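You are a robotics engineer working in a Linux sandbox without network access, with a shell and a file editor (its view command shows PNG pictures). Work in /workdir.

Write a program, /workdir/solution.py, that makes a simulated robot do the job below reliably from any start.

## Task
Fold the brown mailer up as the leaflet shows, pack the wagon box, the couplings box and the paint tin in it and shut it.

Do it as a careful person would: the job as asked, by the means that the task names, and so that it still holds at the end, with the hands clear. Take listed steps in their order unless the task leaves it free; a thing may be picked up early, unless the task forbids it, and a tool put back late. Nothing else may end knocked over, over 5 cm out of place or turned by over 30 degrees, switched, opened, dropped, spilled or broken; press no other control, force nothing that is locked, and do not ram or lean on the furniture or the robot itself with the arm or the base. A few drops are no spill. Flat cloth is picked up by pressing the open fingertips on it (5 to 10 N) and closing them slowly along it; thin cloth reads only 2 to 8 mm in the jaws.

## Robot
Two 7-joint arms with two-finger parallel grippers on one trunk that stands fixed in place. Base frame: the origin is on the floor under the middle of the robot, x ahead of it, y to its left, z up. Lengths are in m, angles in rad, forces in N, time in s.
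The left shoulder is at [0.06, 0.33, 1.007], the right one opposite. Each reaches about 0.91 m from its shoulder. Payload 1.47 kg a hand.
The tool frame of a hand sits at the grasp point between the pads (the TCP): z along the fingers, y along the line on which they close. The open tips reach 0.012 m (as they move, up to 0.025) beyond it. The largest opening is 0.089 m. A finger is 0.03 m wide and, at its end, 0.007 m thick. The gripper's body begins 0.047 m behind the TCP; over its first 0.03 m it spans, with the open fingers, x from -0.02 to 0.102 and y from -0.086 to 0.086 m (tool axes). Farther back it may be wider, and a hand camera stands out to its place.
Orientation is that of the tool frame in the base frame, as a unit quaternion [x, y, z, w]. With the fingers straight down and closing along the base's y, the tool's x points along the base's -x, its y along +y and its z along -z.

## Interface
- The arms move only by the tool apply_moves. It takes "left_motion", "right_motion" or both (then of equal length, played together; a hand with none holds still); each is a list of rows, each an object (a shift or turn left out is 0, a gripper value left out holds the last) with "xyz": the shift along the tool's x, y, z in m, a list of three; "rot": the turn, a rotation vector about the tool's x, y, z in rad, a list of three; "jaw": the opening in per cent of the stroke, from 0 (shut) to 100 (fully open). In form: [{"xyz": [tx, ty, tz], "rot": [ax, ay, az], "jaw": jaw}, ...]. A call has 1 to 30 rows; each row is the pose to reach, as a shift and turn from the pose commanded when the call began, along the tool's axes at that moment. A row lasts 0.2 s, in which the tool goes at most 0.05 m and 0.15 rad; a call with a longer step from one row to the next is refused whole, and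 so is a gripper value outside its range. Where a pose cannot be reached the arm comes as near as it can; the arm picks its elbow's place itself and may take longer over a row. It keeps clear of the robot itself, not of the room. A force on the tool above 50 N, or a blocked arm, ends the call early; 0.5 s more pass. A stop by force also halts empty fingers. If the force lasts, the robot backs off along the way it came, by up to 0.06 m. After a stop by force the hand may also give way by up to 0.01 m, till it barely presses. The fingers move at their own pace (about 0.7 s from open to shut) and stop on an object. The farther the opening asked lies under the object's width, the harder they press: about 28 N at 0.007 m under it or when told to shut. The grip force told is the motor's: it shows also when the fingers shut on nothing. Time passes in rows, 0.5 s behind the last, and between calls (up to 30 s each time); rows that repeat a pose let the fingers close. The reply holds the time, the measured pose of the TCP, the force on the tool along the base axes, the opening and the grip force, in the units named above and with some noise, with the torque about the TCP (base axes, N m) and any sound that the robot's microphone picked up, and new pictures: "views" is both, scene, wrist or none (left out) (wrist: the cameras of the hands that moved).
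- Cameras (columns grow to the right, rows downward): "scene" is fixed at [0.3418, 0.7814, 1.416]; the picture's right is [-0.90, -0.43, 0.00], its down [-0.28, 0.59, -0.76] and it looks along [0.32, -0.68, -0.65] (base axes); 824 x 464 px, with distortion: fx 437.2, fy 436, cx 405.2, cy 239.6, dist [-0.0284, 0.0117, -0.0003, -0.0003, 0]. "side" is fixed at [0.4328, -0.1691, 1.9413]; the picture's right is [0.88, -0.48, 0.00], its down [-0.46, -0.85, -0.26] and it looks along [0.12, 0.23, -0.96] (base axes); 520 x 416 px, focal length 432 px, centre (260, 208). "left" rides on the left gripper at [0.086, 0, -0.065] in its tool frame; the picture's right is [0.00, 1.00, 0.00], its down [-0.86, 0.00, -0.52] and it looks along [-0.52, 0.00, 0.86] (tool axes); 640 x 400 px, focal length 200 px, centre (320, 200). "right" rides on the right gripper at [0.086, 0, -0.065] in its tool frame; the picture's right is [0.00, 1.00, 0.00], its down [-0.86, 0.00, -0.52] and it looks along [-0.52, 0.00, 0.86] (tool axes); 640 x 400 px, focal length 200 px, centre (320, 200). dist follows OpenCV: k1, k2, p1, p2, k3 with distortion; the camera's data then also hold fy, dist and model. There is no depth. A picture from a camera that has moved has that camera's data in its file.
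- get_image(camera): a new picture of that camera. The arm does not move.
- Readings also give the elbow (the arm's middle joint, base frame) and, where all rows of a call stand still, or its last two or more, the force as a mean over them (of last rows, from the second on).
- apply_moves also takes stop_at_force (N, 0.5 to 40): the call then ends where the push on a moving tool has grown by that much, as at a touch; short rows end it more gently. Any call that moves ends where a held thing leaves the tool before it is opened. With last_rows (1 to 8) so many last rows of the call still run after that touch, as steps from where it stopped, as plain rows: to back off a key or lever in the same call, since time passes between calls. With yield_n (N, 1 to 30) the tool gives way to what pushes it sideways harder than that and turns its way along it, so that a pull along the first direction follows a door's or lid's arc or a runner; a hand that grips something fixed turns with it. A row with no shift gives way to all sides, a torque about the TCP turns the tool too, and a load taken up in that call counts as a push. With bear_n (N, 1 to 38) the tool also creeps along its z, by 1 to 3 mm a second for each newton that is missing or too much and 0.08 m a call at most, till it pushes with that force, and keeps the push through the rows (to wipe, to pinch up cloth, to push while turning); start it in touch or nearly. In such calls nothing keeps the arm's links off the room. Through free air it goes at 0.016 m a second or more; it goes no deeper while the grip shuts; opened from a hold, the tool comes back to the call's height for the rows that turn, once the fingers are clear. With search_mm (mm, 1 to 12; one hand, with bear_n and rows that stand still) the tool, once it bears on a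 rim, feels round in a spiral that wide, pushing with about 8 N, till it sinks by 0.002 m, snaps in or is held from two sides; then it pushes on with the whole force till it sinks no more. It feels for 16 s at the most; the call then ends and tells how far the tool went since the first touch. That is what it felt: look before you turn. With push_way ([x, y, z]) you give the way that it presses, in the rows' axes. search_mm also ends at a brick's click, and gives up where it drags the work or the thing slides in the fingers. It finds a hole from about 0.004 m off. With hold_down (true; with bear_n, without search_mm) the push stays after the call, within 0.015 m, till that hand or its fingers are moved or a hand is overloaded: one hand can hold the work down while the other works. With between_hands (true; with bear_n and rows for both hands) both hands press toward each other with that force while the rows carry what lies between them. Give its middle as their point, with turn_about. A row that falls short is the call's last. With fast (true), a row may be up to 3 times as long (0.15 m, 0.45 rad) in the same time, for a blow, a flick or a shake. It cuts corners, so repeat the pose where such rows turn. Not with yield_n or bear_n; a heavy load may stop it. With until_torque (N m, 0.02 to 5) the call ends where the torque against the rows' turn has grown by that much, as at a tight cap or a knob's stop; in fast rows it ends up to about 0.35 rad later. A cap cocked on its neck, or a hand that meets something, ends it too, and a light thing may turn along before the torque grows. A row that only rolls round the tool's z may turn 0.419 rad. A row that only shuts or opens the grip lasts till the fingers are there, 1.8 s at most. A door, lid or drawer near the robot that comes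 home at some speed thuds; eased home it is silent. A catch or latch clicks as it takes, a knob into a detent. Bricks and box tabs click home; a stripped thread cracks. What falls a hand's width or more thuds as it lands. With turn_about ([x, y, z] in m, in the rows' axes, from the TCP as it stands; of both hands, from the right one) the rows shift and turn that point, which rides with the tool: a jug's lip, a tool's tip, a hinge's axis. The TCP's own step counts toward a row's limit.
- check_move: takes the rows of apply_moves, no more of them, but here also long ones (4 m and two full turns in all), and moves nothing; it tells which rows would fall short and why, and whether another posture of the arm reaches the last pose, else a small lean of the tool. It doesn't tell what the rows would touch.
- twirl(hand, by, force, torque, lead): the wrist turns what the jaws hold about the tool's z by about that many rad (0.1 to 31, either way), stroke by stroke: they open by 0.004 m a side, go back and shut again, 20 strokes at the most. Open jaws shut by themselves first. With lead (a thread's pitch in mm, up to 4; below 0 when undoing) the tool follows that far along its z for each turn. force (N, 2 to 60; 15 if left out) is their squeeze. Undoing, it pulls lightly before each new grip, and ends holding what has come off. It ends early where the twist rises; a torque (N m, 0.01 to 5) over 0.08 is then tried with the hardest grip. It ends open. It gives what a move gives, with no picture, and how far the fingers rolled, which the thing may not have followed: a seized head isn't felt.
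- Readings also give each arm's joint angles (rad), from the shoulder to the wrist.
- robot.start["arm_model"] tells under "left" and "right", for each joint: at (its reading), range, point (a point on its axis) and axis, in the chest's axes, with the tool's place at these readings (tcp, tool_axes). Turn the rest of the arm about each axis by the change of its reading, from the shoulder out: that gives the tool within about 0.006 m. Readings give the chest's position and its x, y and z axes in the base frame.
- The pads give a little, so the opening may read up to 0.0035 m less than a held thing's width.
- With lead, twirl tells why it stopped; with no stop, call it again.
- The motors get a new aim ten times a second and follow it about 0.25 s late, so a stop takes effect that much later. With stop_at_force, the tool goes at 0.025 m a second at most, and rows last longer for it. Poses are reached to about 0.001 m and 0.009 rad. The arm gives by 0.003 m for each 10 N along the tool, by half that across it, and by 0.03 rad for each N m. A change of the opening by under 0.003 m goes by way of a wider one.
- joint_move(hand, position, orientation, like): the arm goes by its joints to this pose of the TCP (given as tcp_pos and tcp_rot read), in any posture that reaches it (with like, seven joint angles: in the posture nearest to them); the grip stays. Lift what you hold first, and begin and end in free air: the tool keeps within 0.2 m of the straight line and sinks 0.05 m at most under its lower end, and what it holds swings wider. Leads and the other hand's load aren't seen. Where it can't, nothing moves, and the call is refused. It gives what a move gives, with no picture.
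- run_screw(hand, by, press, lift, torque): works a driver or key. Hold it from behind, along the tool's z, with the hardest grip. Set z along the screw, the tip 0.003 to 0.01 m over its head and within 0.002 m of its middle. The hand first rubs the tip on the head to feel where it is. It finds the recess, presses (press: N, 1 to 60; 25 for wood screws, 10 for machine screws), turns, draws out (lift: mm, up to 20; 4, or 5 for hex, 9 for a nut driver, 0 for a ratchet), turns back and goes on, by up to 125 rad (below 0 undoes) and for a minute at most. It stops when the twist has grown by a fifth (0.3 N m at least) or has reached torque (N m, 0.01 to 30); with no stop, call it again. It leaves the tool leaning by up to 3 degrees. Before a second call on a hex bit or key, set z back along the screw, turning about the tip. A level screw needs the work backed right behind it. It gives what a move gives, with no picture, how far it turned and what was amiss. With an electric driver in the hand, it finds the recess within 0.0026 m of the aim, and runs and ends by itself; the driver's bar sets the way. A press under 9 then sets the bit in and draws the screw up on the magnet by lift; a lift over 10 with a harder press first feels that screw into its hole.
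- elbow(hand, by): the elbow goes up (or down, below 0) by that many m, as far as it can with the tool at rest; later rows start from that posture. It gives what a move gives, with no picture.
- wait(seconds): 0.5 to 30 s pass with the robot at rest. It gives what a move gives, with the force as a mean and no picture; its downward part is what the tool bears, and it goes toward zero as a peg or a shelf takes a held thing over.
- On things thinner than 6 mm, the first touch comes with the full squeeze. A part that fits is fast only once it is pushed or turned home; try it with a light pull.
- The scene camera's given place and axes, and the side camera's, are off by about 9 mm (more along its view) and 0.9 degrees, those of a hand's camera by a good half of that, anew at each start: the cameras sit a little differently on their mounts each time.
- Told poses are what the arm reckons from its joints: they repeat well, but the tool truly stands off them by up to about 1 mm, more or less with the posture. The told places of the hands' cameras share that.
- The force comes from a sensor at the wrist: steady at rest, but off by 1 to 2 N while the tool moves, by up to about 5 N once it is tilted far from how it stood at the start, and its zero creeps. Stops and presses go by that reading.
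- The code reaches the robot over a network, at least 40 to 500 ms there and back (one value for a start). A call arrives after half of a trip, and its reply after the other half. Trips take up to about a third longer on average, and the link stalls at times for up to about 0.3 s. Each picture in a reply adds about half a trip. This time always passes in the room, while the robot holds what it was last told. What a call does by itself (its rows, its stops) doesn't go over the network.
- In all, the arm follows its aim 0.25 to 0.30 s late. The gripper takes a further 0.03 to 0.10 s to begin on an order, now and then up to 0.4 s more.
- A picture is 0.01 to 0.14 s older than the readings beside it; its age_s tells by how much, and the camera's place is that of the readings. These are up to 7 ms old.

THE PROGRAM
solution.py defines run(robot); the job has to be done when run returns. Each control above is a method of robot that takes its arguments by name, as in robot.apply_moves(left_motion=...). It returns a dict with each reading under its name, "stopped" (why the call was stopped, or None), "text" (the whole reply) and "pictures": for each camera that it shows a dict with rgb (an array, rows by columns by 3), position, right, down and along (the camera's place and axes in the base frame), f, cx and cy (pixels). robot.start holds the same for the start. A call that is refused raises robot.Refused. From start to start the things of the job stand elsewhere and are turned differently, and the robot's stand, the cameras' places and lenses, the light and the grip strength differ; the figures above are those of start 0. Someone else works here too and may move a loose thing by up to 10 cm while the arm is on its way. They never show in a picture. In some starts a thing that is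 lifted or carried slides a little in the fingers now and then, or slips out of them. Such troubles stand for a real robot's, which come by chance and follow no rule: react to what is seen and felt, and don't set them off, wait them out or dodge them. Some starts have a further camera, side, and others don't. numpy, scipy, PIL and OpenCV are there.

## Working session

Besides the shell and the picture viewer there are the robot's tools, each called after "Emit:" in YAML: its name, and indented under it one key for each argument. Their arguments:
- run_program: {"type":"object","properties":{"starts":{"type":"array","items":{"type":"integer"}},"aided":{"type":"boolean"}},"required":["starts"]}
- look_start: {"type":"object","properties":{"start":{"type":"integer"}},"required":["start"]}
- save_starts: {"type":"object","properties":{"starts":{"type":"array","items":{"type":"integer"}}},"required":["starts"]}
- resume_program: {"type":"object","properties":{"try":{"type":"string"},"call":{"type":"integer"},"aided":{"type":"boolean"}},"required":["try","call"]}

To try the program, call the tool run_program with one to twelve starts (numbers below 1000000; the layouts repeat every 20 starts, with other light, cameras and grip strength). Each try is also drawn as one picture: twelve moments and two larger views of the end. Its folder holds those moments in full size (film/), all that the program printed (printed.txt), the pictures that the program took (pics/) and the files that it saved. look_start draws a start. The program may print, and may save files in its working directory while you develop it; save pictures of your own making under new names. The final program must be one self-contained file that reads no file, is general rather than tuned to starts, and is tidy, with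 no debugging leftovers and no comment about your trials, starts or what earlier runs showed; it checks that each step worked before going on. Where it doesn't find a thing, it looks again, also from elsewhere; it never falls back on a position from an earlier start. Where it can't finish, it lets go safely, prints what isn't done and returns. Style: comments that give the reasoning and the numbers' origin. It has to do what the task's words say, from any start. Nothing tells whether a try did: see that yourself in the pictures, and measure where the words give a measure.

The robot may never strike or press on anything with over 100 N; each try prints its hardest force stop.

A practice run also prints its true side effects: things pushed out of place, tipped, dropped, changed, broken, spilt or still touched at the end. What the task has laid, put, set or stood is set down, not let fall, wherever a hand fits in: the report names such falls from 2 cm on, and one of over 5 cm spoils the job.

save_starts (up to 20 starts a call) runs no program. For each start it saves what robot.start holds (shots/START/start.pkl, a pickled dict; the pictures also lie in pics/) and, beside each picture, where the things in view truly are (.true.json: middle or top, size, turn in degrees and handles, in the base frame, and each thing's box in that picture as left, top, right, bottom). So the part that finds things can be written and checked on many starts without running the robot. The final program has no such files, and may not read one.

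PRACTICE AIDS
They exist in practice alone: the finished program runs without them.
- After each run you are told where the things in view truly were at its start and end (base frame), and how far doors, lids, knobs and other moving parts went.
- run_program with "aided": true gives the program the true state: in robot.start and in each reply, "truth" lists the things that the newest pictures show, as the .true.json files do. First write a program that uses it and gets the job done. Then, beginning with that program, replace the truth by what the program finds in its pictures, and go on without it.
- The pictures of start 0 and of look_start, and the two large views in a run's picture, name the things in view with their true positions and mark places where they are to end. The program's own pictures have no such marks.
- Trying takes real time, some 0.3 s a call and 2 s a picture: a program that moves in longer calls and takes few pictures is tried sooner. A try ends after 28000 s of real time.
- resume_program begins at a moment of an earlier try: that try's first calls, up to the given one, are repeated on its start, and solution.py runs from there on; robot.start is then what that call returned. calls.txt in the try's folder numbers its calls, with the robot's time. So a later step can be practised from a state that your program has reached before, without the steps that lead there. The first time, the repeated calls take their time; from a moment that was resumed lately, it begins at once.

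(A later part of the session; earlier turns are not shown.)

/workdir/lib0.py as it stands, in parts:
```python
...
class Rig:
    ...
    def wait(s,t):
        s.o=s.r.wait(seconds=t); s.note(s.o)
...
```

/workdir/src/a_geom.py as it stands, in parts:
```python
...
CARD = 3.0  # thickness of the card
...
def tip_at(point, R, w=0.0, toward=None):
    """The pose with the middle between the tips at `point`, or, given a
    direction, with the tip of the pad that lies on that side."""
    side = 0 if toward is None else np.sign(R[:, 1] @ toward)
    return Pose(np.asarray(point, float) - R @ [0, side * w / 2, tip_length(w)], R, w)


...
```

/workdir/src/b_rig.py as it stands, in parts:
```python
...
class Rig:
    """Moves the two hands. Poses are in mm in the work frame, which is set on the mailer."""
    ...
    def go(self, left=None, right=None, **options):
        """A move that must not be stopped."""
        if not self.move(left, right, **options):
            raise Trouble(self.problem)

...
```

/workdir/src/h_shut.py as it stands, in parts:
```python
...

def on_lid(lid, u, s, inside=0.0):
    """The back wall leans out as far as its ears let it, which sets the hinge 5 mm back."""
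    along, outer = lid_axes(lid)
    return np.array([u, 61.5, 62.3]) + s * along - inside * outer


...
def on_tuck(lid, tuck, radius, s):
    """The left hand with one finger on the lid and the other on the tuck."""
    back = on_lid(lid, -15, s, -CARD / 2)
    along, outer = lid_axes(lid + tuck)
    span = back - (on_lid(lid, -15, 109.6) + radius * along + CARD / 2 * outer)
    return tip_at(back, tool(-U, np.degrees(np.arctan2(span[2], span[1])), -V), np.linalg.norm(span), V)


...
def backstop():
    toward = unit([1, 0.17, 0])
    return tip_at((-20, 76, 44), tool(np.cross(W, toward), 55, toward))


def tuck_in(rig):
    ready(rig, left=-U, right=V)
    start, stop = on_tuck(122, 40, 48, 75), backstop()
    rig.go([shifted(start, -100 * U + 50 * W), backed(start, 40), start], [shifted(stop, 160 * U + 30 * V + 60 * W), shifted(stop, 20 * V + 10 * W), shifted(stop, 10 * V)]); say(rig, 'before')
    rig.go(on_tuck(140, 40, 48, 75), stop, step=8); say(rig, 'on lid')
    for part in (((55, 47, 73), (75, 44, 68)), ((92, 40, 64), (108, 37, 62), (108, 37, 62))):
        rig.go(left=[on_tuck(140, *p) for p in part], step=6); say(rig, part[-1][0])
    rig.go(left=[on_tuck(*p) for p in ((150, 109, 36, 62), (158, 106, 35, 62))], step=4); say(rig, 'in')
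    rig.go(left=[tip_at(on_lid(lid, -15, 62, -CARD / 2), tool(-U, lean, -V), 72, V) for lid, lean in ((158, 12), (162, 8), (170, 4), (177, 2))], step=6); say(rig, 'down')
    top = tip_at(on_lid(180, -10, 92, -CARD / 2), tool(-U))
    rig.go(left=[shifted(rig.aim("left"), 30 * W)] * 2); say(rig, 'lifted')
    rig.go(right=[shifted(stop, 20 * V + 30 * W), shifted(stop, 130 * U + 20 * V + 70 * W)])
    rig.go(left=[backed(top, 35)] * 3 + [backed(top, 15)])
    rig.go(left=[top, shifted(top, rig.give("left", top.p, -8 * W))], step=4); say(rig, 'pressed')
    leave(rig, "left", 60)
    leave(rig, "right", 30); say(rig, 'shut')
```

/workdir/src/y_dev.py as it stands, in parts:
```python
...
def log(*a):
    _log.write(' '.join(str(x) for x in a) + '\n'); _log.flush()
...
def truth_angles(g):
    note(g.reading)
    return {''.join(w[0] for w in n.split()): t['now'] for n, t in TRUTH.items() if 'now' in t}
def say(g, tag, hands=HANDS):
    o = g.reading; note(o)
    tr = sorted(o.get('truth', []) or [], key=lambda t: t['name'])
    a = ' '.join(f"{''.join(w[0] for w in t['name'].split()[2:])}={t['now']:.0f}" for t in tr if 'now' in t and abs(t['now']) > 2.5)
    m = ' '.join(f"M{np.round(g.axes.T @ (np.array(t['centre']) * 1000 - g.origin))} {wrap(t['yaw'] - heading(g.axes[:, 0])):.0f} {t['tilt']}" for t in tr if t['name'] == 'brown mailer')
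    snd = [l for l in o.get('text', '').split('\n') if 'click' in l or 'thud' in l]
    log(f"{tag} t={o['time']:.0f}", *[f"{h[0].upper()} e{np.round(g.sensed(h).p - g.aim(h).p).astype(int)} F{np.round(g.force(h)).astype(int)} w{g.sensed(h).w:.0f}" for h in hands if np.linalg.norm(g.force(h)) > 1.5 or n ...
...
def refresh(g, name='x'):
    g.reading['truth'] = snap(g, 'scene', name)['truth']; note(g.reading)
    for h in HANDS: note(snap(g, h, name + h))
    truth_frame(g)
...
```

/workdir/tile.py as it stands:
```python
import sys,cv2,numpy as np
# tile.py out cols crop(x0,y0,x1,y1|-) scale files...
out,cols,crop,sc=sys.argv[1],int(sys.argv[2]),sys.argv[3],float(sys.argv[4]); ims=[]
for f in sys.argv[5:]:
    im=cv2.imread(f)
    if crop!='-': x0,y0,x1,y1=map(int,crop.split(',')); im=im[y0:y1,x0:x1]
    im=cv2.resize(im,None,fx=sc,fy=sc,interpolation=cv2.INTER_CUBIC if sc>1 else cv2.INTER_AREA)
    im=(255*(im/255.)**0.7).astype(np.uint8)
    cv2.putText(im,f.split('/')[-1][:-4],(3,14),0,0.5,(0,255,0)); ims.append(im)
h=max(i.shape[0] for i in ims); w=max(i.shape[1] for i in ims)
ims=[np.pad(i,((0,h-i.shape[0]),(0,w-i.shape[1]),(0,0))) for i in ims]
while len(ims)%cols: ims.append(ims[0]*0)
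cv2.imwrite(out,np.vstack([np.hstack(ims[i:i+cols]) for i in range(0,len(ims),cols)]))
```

Emit:
resume_program:
  try: "052_start7"
  call: 182
  aided: true

```text
start 7: the program ran to its end; ended at 525 s after 36 calls; force stops 0; side effects: none; picture: runs/054_start7/film.png
truly, at the start (base frame, m): brown mailer middle [0.361, 0.179, 0.741], turned -74.0 degrees; wagon box middle [0.565, -0.185, 0.761], turned 157.0 degrees; brown mailer inside top [0.365, 0.18, 0.743], turned -74.0 degrees; couplings box middle [0.592, -0.109, 0.756], turned 146.0 degrees; paint tin middle [0.643, -0.051, 0.761], turned 153.0 degrees; brown mailer back wall middle [0.445, 0.203, 0.741], turned to -0.0 degrees (shut 90.0, open 0.0); brown mailer left back ear middle [0.412, 0.313, 0.741], turned to 0.0 degrees (shut 90.0, open 0.0); brown mailer lid middle [0.527, 0.226, 0.741], turned to -0.0 degrees (shut 90.0, open 0.0); brown mailer left outer wall middle [0.327, 0.298, 0.741], turned to -0.0 degrees (shut 90.0, open 0.0); brown mailer right back ear middle [0.475, 0.092, 0.741], turned to 0.0 degrees (shut 90.0, open 0.0); brown mailer right inner wall middle [0.413, -0.005, 0.741], turned to 0.0 degrees (shut 90.0, open 0.0); brown mailer front wall middle [0.278, 0.155, 0.741], turned to 0.0 degrees (shut 90.0, open 0.0); brown mailer left lid wing middle [0.499, 0.327, 0.741], turned to 0.0 degrees (shut 90.0, open 0.0); brown mailer right outer wall middle [0.395, 0.059, 0.741], turned to -0.0 degrees (shut 90.0, open 0.0); goods board middle [0.599, -0.118, 0.743], turned 153.0 degrees; brown mailer left wall top middle [0.318, 0.331, 0.741], turned to 0.0 degrees (shut 90.0, open 0.0)
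truly, at the end (base frame, m): brown mailer middle [0.427, 0.215, 0.741], turned -94.0 degrees; wagon box middle [0.413, 0.213, 0.758], turned -94.0 degrees; brown mailer inside top [0.431, 0.215, 0.743], turned -94.0 degrees; couplings box middle [0.462, 0.234, 0.753], turned -95.0 degrees; paint tin middle [0.457, 0.169, 0.758], turned -28.0 degrees; brown mailer left lid wing middle [0.429, 0.298, 0.81], turned to 88.3 degrees (shut 90.0, open 0.0); brown mailer left wall top middle [0.433, 0.305, 0.803], turned to 88.2 degrees (shut 90.0, open 0.0); brown mailer right wall top middle [0.42, 0.125, 0.803], turned to 86.9 degrees (shut 90.0, open 0.0); brown mailer right lid wing middle [0.417, 0.133, 0.81], turned to 88.3 degrees (shut 90.0, open 0.0); brown mailer left outer wall middle [0.433, 0.309, 0.772], turned to 89.5 degrees (shut 90.0, open 0.0); brown mailer right outer wall middle [0.42, 0.122, 0.772], turned to 89.5 degrees (shut 90.0, open 0.0); brown mailer left inner wall middle [0.433, 0.302, 0.773], turned to 91.1 degrees (shut 90.0, open 0.0); brown mailer tuck flap middle [0.36, 0.22, 0.849], turned to 41.3 degrees (shut 90.0, open 0.0); brown mailer lid middle [0.434, 0.215, 0.829], turned to 60.8 degrees (shut 90.0, open 0.0); goods board middle [0.599, -0.118, 0.743], turned 153.0 degrees; brown mailer front wall middle [0.369, 0.22, 0.772], turned to 87.6 degrees (shut 90.0, open 0.0)
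truly, parts that move: brown mailer back wall turns from 90 (shut) to 0 (open) degrees: -0 at the start, -0 to 90.4 on the way, 90.4 at the end; brown mailer left back ear turns from 90 (shut) to 0 (open) degrees: 0 at the start, 0 to 89.5 on the way, 89.5 at the end; brown mailer lid turns from 90 (shut) to 0 (open) degrees: -0 at the start, -0.5 to 87.6 on the way, 60.8 at the end; brown mailer left outer wall turns from 90 (shut) to 0 (open) degrees: -0 at the start, -0 to 89.5 on the way, 89.5 at the end; brown mailer right back ear turns from 90 (shut) to 0 (open) degrees: 0 at the start, 0 to 0 on the way, 0 at the end; brown mailer right inner wall turns from 90 (shut) to 0 (open) degrees: 0 at the start, 0 to 92.4 on the way, 92.4 at the end; brown mailer front wall turns from 90 (shut) to 0 (open) degrees: 0 at the start, 0 to 87.8 on the way, 87.6 at the end; brown mailer left lid wing turns from 90 (shut) to 0 (open) degrees: 0 at the start, 0 to 97.9 on the way, 88.3 at the end
```

```bash
cd /workdir; ./lq; grep get_image runs/054*/calls.txt | tail -12 | cut -d' ' -f1 | tr '\n' ' '
```

```text
runs/054_start7
wide t=460 | llw=54 rlw=56 tf=51 M[0 0 1] 0 0
wings t=462 L e[-1 1 0] F[-2 0 0] w42 R e[1 0 -2] F[2 0 0] w43 | llw=98 rlw=103 tf=50 M[3 -4 2] 1 0
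108 t=466 L e[-1 1 1] F[-2 -1 0] w52 R e[0 0 0] F[1 1 2] w41 | llw=90 l=19 rlw=103 tf=50 M[3 -8 1] 1 0
142 t=470 L e[-1 1 1] F[-2 -1 0] w40 R e[0 -1 0] F[0 1 3] w40 | llw=94 l=44 rlw=108 M[4 -11 1] 0 0
pressed t=474 R e[1 -1 0] F[1 0 3] w74 | llw=88 l=70 rlw=88 M[3 -26 1] 0 0
eased t=477 | bw=90 llw=88 l=48 rlw=88 M[0 -29 1] 0 0
left t=480 | llw=88 rlw=88 tf=50 M[0 -29 1] 0 0
{'llw': 87.9, 'rlw': 87.9, 'tf': 50.0, 'l': 47.6, 'bw': 90.2}
before t=492 | bw=90 fw=88 llw=88 l=48 rlw=88 tf=50 M[0 0 1] 0 0
on lid t=494 | bw=90 fw=88 llw=88 l=48 rlw=88 tf=50 M[0 0 1] 0 0
75 t=495 L e[0 -2 2] F[0 -2 1] w70 | bw=90 fw=88 llw=88 l=51 rlw=88 tf=69 M[1 6 1] -1 0
108 t=497 L e[0 -2 2] F[0 -4 1] w54 R e[0 2 1] F[0 3 1] w0 | bw=90 fw=88 llw=88 l=53 rlw=88 tf=96 M[1 7 2] -1 0
in t=500 L e[1 1 7] F[-1 -2 11] w55 R e[0 2 1] F[-1 4 1] w0 | bw=90 fw=88 llw=88 l=62 rlw=88 tf=100 M[1 7 1] -1 0
down t=502 L e[0 0 4] F[0 -1 3] w72 | bw=90 fw=88 llw=89 l=83 rlw=89 tf=56 M[0 5 1] 0 0
lifted t=503 | bw=90 fw=88 llw=88 l=62 rlw=88 tf=56 M[0 1 1] 0 0
pressed t=509 L e[1 1 8] F[0 -3 13] w0 | bw=90 fw=88 llw=89 l=88 rlw=89 tf=23 M[3 17 1] 0 0
shut t=515 | fw=88 llw=88 l=61 rlw=88 tf=41 M[3 17 1] 0 0
== end t=515 | fw=88 llw=88 l=61 rlw=88 tf=41 M[0 0 1] 0 0
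{'llw': 88.3, 'rlw': 88.3, 'tf': 41.3, 'l': 60.8, 'bw': 90.3, 'fw': 87.6}
17:23:53
183 184 185 195 196 197 212 213 214 216 217 218 
```

```bash
cd /workdir; python3 - <<'E'
p='src/h_shut.py'; s=open(p).read()
s=s.replace("def on_lid(lid, u, s, inside=0.0):","def on_lid(lid, u, s, inside=0.0, back=5.0):").replace("np.array([u, 61.5, 62.3])","np.array([u, 56.5 + back, 62.3])")
s=s.replace("back = on_lid(lid, -15, s, -CARD / 2)","back = on_lid(lid, -15, s, -CARD / 2, 0)").replace("(on_lid(lid, -15, 109.6) + radius","(on_lid(lid, -15, 109.6, back=0) + radius")
s=s.replace("tip_at((-20, 76, 44)","tip_at((-20, 70.5, 44)")
s=s.replace("(((55, 47, 73), (75, 44, 68)), ((92, 40, 64), (108, 37, 62), (108, 37, 62)))","(((55, 47, 73), (78, 44, 68)), ((98, 40, 64), (120, 37, 62), (120, 37, 62)))")
s=s.replace("    rig.go(left=[on_tuck(*p) for p in ((150, 109, 36, 62), (158, 106, 35, 62))], step=4); say(rig, 'in')","    rig.go(left=on_tuck(149, 120, 36, 62), step=4); say(rig, 'edge')\n    rig.go(left=on_tuck(158, 116, 35, 62), step=4); say(rig, 'in')")
s=s.replace("on_lid(lid, -15, 62, -CARD / 2), tool","on_lid(lid, -15, 62, -CARD / 2, 0), tool").replace("on_lid(180, -10, 92, -CARD / 2)","on_lid(180, -10, 92, -CARD / 2, 0)")
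open(p,'w').write(s)
E
cat > exp.py <<'E'
@guarded
def run(g):
    g=rig=Rig(g); refresh(g)
    tuck_in(g); refresh(g,'end'); say(g,'== end')
    g.reading=g.robot.wait(seconds=5); refresh(g,'end2'); log(truth_angles(g))
E
./mk
```

```text
built
17:24:13
```

Emit:
resume_program:
  try: "054_start7"
  call: 194
  aided: true

```text
start 7: the program ran to its end; ended at 526 s after 25 calls; force stops 0; side effects: none; picture: runs/055_start7/film.png
truly, at the start (base frame, m): brown mailer middle [0.361, 0.179, 0.741], turned -74.0 degrees; wagon box middle [0.565, -0.185, 0.761], turned 157.0 degrees; brown mailer inside top [0.365, 0.18, 0.743], turned -74.0 degrees; couplings box middle [0.592, -0.109, 0.756], turned 146.0 degrees; paint tin middle [0.643, -0.051, 0.761], turned 153.0 degrees; brown mailer back wall middle [0.445, 0.203, 0.741], turned to -0.0 degrees (shut 90.0, open 0.0); brown mailer left back ear middle [0.412, 0.313, 0.741], turned to 0.0 degrees (shut 90.0, open 0.0); brown mailer lid middle [0.527, 0.226, 0.741], turned to -0.0 degrees (shut 90.0, open 0.0); brown mailer left outer wall middle [0.327, 0.298, 0.741], turned to -0.0 degrees (shut 90.0, open 0.0); brown mailer right back ear middle [0.475, 0.092, 0.741], turned to 0.0 degrees (shut 90.0, open 0.0); brown mailer right inner wall middle [0.413, -0.005, 0.741], turned to 0.0 degrees (shut 90.0, open 0.0); brown mailer front wall middle [0.278, 0.155, 0.741], turned to 0.0 degrees (shut 90.0, open 0.0); brown mailer left lid wing middle [0.499, 0.327, 0.741], turned to 0.0 degrees (shut 90.0, open 0.0); brown mailer right outer wall middle [0.395, 0.059, 0.741], turned to -0.0 degrees (shut 90.0, open 0.0); goods board middle [0.599, -0.118, 0.743], turned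 153.0 degrees; brown mailer left wall top middle [0.318, 0.331, 0.741], turned to 0.0 degrees (shut 90.0, open 0.0)
truly, at the end (base frame, m): brown mailer middle [0.406, 0.22, 0.741], turned -94.0 degrees; wagon box middle [0.393, 0.218, 0.758], turned -95.0 degrees; brown mailer inside top [0.41, 0.219, 0.743], turned -94.0 degrees; couplings box middle [0.44, 0.237, 0.753], turned -95.0 degrees; paint tin middle [0.435, 0.174, 0.758], turned -28.0 degrees; brown mailer left wall top middle [0.413, 0.31, 0.803], turned to 88.2 degrees (shut 90.0, open 0.0); brown mailer right wall top middle [0.4, 0.13, 0.803], turned to 86.9 degrees (shut 90.0, open 0.0); brown mailer left outer wall middle [0.413, 0.313, 0.772], turned to 89.5 degrees (shut 90.0, open 0.0); brown mailer left lid wing middle [0.414, 0.302, 0.778], turned to 89.0 degrees (shut 90.0, open 0.0); brown mailer left inner wall middle [0.412, 0.306, 0.773], turned to 91.1 degrees (shut 90.0, open 0.0); brown mailer right outer wall middle [0.4, 0.126, 0.772], turned to 89.5 degrees (shut 90.0, open 0.0); brown mailer right lid wing middle [0.402, 0.137, 0.778], turned to 89.0 degrees (shut 90.0, open 0.0); brown mailer right inner wall middle [0.4, 0.134, 0.773], turned to 92.4 degrees (shut 90.0, open 0.0); brown mailer lid middle [0.408, 0.22, 0.8], turned to 92.1 degrees (shut 90.0, open 0.0); goods board middle [0.599, -0.118, 0.743], turned 153.0 degrees; brown mailer tuck flap middle [0.353, 0.224, 0.771], turned to 87.4 degrees (shut 90.0, open 0.0)
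truly, parts that move: brown mailer back wall turns from 90 (shut) to 0 (open) degrees: -0 at the start, -0 to 90.2 on the way, 90.2 at the end; brown mailer left back ear turns from 90 (shut) to 0 (open) degrees: 0 at the start, 0 to 0 on the way, 0 at the end; brown mailer lid turns from 90 (shut) to 0 (open) degrees: -0 at the start, -0.5 to 92.1 on the way, 92.1 at the end; brown mailer left outer wall turns from 90 (shut) to 0 (open) degrees: -0 at the start, -0 to 89.5 on the way, 89.5 at the end; brown mailer right back ear turns from 90 (shut) to 0 (open) degrees: 0 at the start, 0 to 0 on the way, 0 at the end; brown mailer right inner wall turns from 90 (shut) to 0 (open) degrees: 0 at the start, 0 to 92.4 on the way, 92.4 at the end; brown mailer front wall turns from 90 (shut) to 0 (open) degrees: 0 at the start, 0 to 87.8 on the way, 87.6 at the end; brown mailer left lid wing turns from 90 (shut) to 0 (open) degrees: 0 at the start, 0 to 97.9 on the way, 89 at the end
```

```bash
cd /workdir; ./lq
```

```text
runs/055_start7
before t=491 | bw=90 fw=88 llw=88 l=48 rlw=88 tf=50 M[0 0 1] 0 0
on lid t=493 | bw=90 fw=88 llw=88 l=49 rlw=88 tf=50 M[-1 -2 1] 0 0
78 t=495 L e[0 0 0] F[0 -2 1] w68 R e[0 -1 0] F[0 2 1] w0 | bw=90 fw=88 llw=88 l=52 rlw=88 tf=75 M[-1 -1 1] 0 0
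120 t=497 L e[0 -2 1] F[0 -3 1] w49 R e[1 0 0] F[0 3 2] w0 | bw=90 fw=88 llw=88 l=51 rlw=88 tf=113 M[0 0 1] 0 0
edge t=499 L e[0 -1 1] F[0 -3 1] w50 R e[0 -1 0] F[0 3 1] w0 | bw=90 fw=88 llw=88 l=57 rlw=88 tf=114 M[0 -1 1] 0 0
in t=501 L e[0 0 2] F[2 -4 3] w49 R e[0 -2 0] F[0 1 1] w0 | bw=90 fw=88 llw=88 l=65 rlw=88 tf=116 M[0 -2 1] 0 0
down t=503 L e[0 0 2] F[2 -1 3] w72 | bw=90 fw=88 llw=89 l=85 rlw=89 tf=94 M[-1 -4 1] 0 0
lifted t=505 | bw=90 fw=88 llw=89 l=85 rlw=89 tf=94 M[-1 -4 1] 0 0
pressed t=511 L e[0 0 1] F[0 1 2] w0 | bw=90 fw=88 llw=89 l=92 rlw=89 tf=88 M[-1 -4 1] 0 0
shut t=516 | fw=88 llw=89 l=92 rlw=89 tf=87 M[-1 -4 1] 0 0
== end t=516 | llw=89 l=92 rlw=89 tf=87 M[0 0 1] 0 0
{'llw': 89.0, 'rlw': 89.0, 'tf': 87.4, 'l': 92.1, 'bw': 90.2, 'fw': 87.6,}
17:27:50
```

```bash
cd /workdir; cp -r src src_055
ls runs/055_start7; python3 tile.py pics/t.png 3 - 0.66 runs/055_start7/end2.png runs/055_start7/end2left.png runs/055_start7/end2right.png runs/054_start7/x.png runs/054_start7/xleft.png runs/054_start7/xright.png
```

```text
calls.txt
end.png
end2.png
end2left.png
end2right.png
endleft.png
endright.png
film
film.png
log.txt
pics
printed.txt
solution.py
x.png
xleft.png
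xright.png
```

View /workdir/pics/t.png

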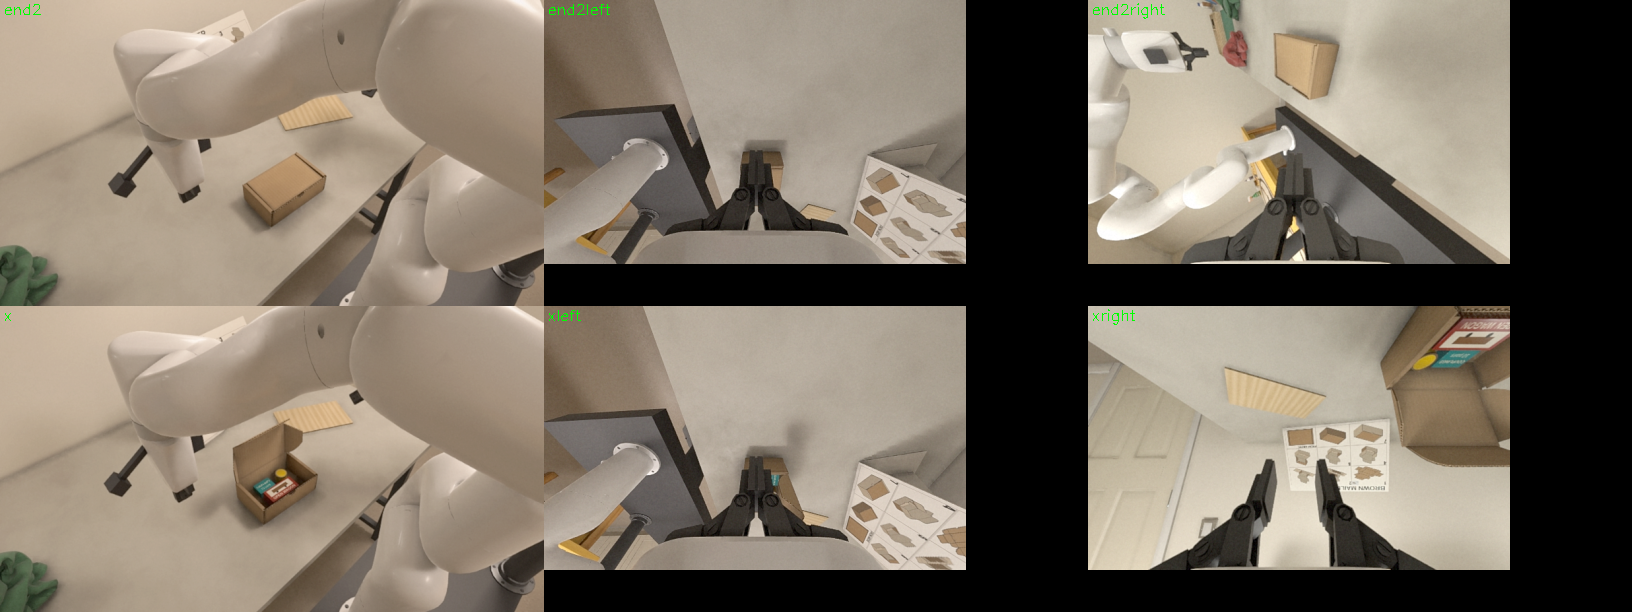

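```bash
cd /workdir; ls; wc -l src/*.py exp.py *.py
```

```text
__pycache__
chk.py
exp.py
geom_avg.py
kin.py
layout.py
lg
lib0.py
lq
mk
ortho.py
ov.py
pics
reach.py
runs
shots
show_truth.py
solution.py
src
src_055
start0
tile.py
   77 src/a_geom.py
  146 src/b_rig.py
  205 src/f_fold.py
   31 src/g_pack.py
  128 src/h_shut.py
   45 src/y_dev.py
    5 exp.py
   12 chk.py
    5 exp.py
   16 geom_avg.py
  151 kin.py
   23 layout.py
   99 lib0.py
   30 ortho.py
   13 ov.py
   33 reach.py
   10 show_truth.py
  637 solution.py
   13 tile.py
 1679 total
```

```bash
cd /workdir; cat src/a_geom.py src/b_rig.py
```

```text
import re
from collections import namedtuple

import cv2
import numpy as np
from scipy.spatial.transform import Rotation

HANDS = ("left", "right")
U, V, W = np.eye(3)
OPEN = 89.0  # largest opening of the jaws
CARD = 3.0  # thickness of the card

# A hand's pose: place of the TCP, tool axes as columns, opening of the jaws.
Pose = namedtuple("Pose", "p R w")


class Trouble(Exception):
    """A step did not go as planned."""


def unit(v):
    v = np.asarray(v, float)
    return v / np.linalg.norm(v)


def rot(axis, degrees):
    return Rotation.from_rotvec(unit(axis) * np.radians(degrees)).as_matrix()


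def sin(degrees):
    return np.sin(np.radians(degrees))


def cos(degrees):
    return np.cos(np.radians(degrees))


def wrap(degrees, period=360):
    return (degrees + period / 2) % period - period / 2


def heading(v):
    return np.degrees(np.arctan2(v[1], v[0]))


def tool(camera, lean=0.0, toward=U):
    """Tool axes: fingers down and the camera on the side `camera`, then the
    wrist leant by `lean` degrees toward the level direction `toward`."""
    x = unit(camera)
    return rot(np.cross(W, toward), lean) @ np.stack([x, np.cross(-W, x), -W], 1)


def tip_length(w):
    """How far the tips reach beyond the TCP: the fingers swing on links 55 mm
    long, which gives the data sheet's 12 mm when open and 24.5 mm when shut."""
    return np.sqrt(55 ** 2 - (w / 2 - 9) ** 2) - 29.9


def tip_at(point, R, w=0.0, toward=None):
    """The pose with the middle between the tips at `point`, or, given a
    direction, with the tip of the pad that lies on that side."""
    side = 0 if toward is None else np.sign(R[:, 1] @ toward)
    return Pose(np.asarray(point, float) - R @ [0, side * w / 2, tip_length(w)], R, w)


def shifted(pose, by):
    return Pose(pose.p + by, pose.R, pose.w)


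def between(a, b, t):
    turn = Rotation.from_matrix(b.R @ a.R.T).as_rotvec()
    return Pose(a.p + (b.p - a.p) * t, Rotation.from_rotvec(turn * t).as_matrix() @ a.R, a.w + (b.w - a.w) * t)


def angle_between(a, b):
    return np.degrees(Rotation.from_matrix(b.R @ a.R.T).magnitude())


# How far the arm gives, in mm for each N, away from its shoulder, across that and upward.
# The joints' give adds to the wrist's, and couples the first and the last.
COMPLIANCE = np.array([[0.6, 0, 0.24], [0, 0.7, 0], [0.24, 0, 0.49]])

SHOULDER = {"left": np.array([60, 330, 1007]), "right": np.array([60, -330, 1007])}
SIDE = {"left": -1, "right": 1}
OTHER = {"left": "right", "right": "left"}


class Rig:
    """Moves the two hands. Poses are in mm in the work frame, which is set on the mailer."""

    def __init__(self, robot):
        self.robot = robot
        self.reading = robot.start
        self.origin, self.axes = np.zeros(3), np.eye(3)
        self.told = {hand: self.sensed_in_base(hand) for hand in HANDS}
        self.pressing = set()
        self.problem = None

    def to_base(self, pose):
        return Pose(self.origin + self.axes @ pose.p, self.axes @ pose.R, pose.w)

    def from_base(self, pose):
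        return Pose(self.axes.T @ (pose.p - self.origin), self.axes.T @ pose.R, pose.w)

    def sensed_in_base(self, hand):
        return Pose(np.array(self.reading[hand + "_tcp_pos"]) * 1000,
                    Rotation.from_quat(self.reading[hand + "_tcp_rot"]).as_matrix(),
                    float(np.clip(self.reading[hand + "_gripper_width"] * 1000, 0, OPEN)))

    def sensed(self, hand):
        return self.from_base(self.sensed_in_base(hand))

    def aim(self, hand):
        return self.from_base(self.told[hand])

    def shoulder(self, hand):
        return self.axes.T @ (SHOULDER[hand] - self.origin)

    def force(self, hand):
        return self.axes.T @ np.array(self.reading[hand + "_force"])

    def settle(self, hand):
        """Count further moves from where the hand is; right only while it bears on nothing."""
        self.told[hand] = self.sensed_in_base(hand)._replace(w=self.told[hand].w)

    def move(self, left=None, right=None, step=45.0, carrying=False, **options):
        """Take the hands through their poses in step with each other, `step` mm and at most
        8 degrees a row (the limits are 50 mm and 8.6 degrees). False if the robot stopped."""
        ways = {hand: [way] if isinstance(way, Pose) else list(way)
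                for hand, way in zip(HANDS, (left, right)) if way is not None}
        for hand in self.pressing:  # without rows an arm would ease off
            ways.setdefault(hand, [self.aim(hand)])
        last = {hand: self.aim(hand) for hand in ways}
        rows, retries = [], 0
        for i in range(max(len(way) for way in ways.values())):
            goal = {hand: way[min(i, len(way) - 1)] for hand, way in ways.items()}
            count = max(max(np.linalg.norm(goal[h].p - last[h].p) / step, angle_between(last[h], goal[h]) / 8)
                        for h in ways)
            count = max(1, int(np.ceil(count - 1e-6)))
            rows += [{h: between(last[h], goal[h], k / count) for h in ways} for k in range(1, count + 1)]
            last = goal
        while rows:
            part, rows = rows[:30], rows[30:]
            motions = {}
            for hand in ways:
                p, R, _ = self.aim(hand)
                motions[hand + "_motion"] = [
                    {"xyz": list(R.T @ (row[hand].p - p) / 1000),
                     "rot": list(Rotation.from_matrix(R.T @ row[hand].R).as_rotvec()),
                     "jaw": float(np.clip(row[hand].w / OPEN * 100, 0, 100))} for row in part]
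            self.reading = self.robot.apply_moves(**motions, **options)
            heard(self.reading)
            for hand in ways:
                self.told[hand] = self.to_base(part[-1][hand])
            stop = self.reading["stopped"]
            if stop:
                for hand in ways:
                    self.settle(hand)
                self.problem = stop
                # Card that slides out from between the fingers is reported like a dropped load.
                row = re.search(r"row (\d+)", stop)
                if carrying or "left the tool" not in stop or not row or retries == 3:
                    return False
                log('RESUME', stop)
                retries += 1
                rest = part[max(int(row.group(1)) - 2, 0):] + rows
                rows = [{h: between(self.aim(h), rest[0][h], 0.5)._replace(w=rest[0][h].w) for h in ways}] + rest
                continue
            for hand in ways:
                # No push asked for here bends the arm this far.
                if np.linalg.norm(self.sensed(hand).p - self.aim(hand).p) > (26 if hand in self.pressing else 15):
                    self.settle(hand)
                    self.problem = "the %s hand fell short" % hand
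                    log('SHORT', hand, self.sensed(hand).p, 'for', part[-1][hand].p, self.reading[hand + '_joint angles'], self.force('left'), self.force('right'))
                    return False
        return True

    def go(self, left=None, right=None, **options):
        """A move that must not be stopped."""
        if not self.move(left, right, **options):
            raise Trouble(self.problem)

    def ready(self, hand, pose):
        """Through free air to a pose with the fingers about down, in the arm's plain posture: elbow
        up, wrist straight. Left to itself an arm drifts into postures with a joint at its end."""
        p, R, _ = self.to_base(pose)
        sign = SIDE[hand]
        out = heading(p - SHOULDER[hand])
        like = np.array([sign * np.radians(out), 0, 0, 2, 0, 1.2, -sign * np.radians(wrap(heading(R[:, 0]) - out))])
        off = np.abs(self.reading[hand + "_joint angles"] - like)
        if max(off[0], off[2], off[4], off[6] / 2) < 0.6 and self.reading[hand + "_joint angles"][5] > 0.2:
            self.go(**{hand: pose._replace(w=self.aim(hand).w)})
        else:
            self.reading = self.robot.joint_move(hand=hand, position=list(p / 1000), like=list(like),
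                                                 orientation=list(Rotation.from_matrix(R).as_quat()))
            if self.reading["stopped"]:
                self.settle(hand)
                raise Trouble(self.reading["stopped"])
        self.settle(hand)

    def give(self, hand, point, force):
        """How far beyond `point` the hand must aim to push there with `force`."""
        ahead = unit((point - self.shoulder(hand)) * [1, 1, 0])
        basis = np.stack([ahead, np.cross(W, ahead), W], 1)
        return basis @ COMPLIANCE @ basis.T @ force

    def press(self, hand, touch, force):
        """Hold the card with the finger tips, which meet it at the pose `touch`."""
        self.go(**{hand: shifted(touch, 6 * W)})
        self.settle(hand)
        zero = self.force(hand)
        self.pressing.add(hand)
        # Straight down at first, or the tips would skid before they bite.
        full = self.give(hand, touch.p, force)
        self.go(**{hand: [shifted(touch, full * [0.2, 0.2, 0.4]), shifted(touch, full)]}, step=7)
        missing = force + self.force(hand) - zero
        if np.linalg.norm(missing) > 3:
            self.go(**{hand: shifted(self.aim(hand), np.clip(self.give(hand, touch.p, missing), -5, 5))})

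    def unpress(self, hand, then=()):
        self.pressing.discard(hand)
        self.go(**{hand: [shifted(self.sensed(hand), 12 * W), *then]})
```

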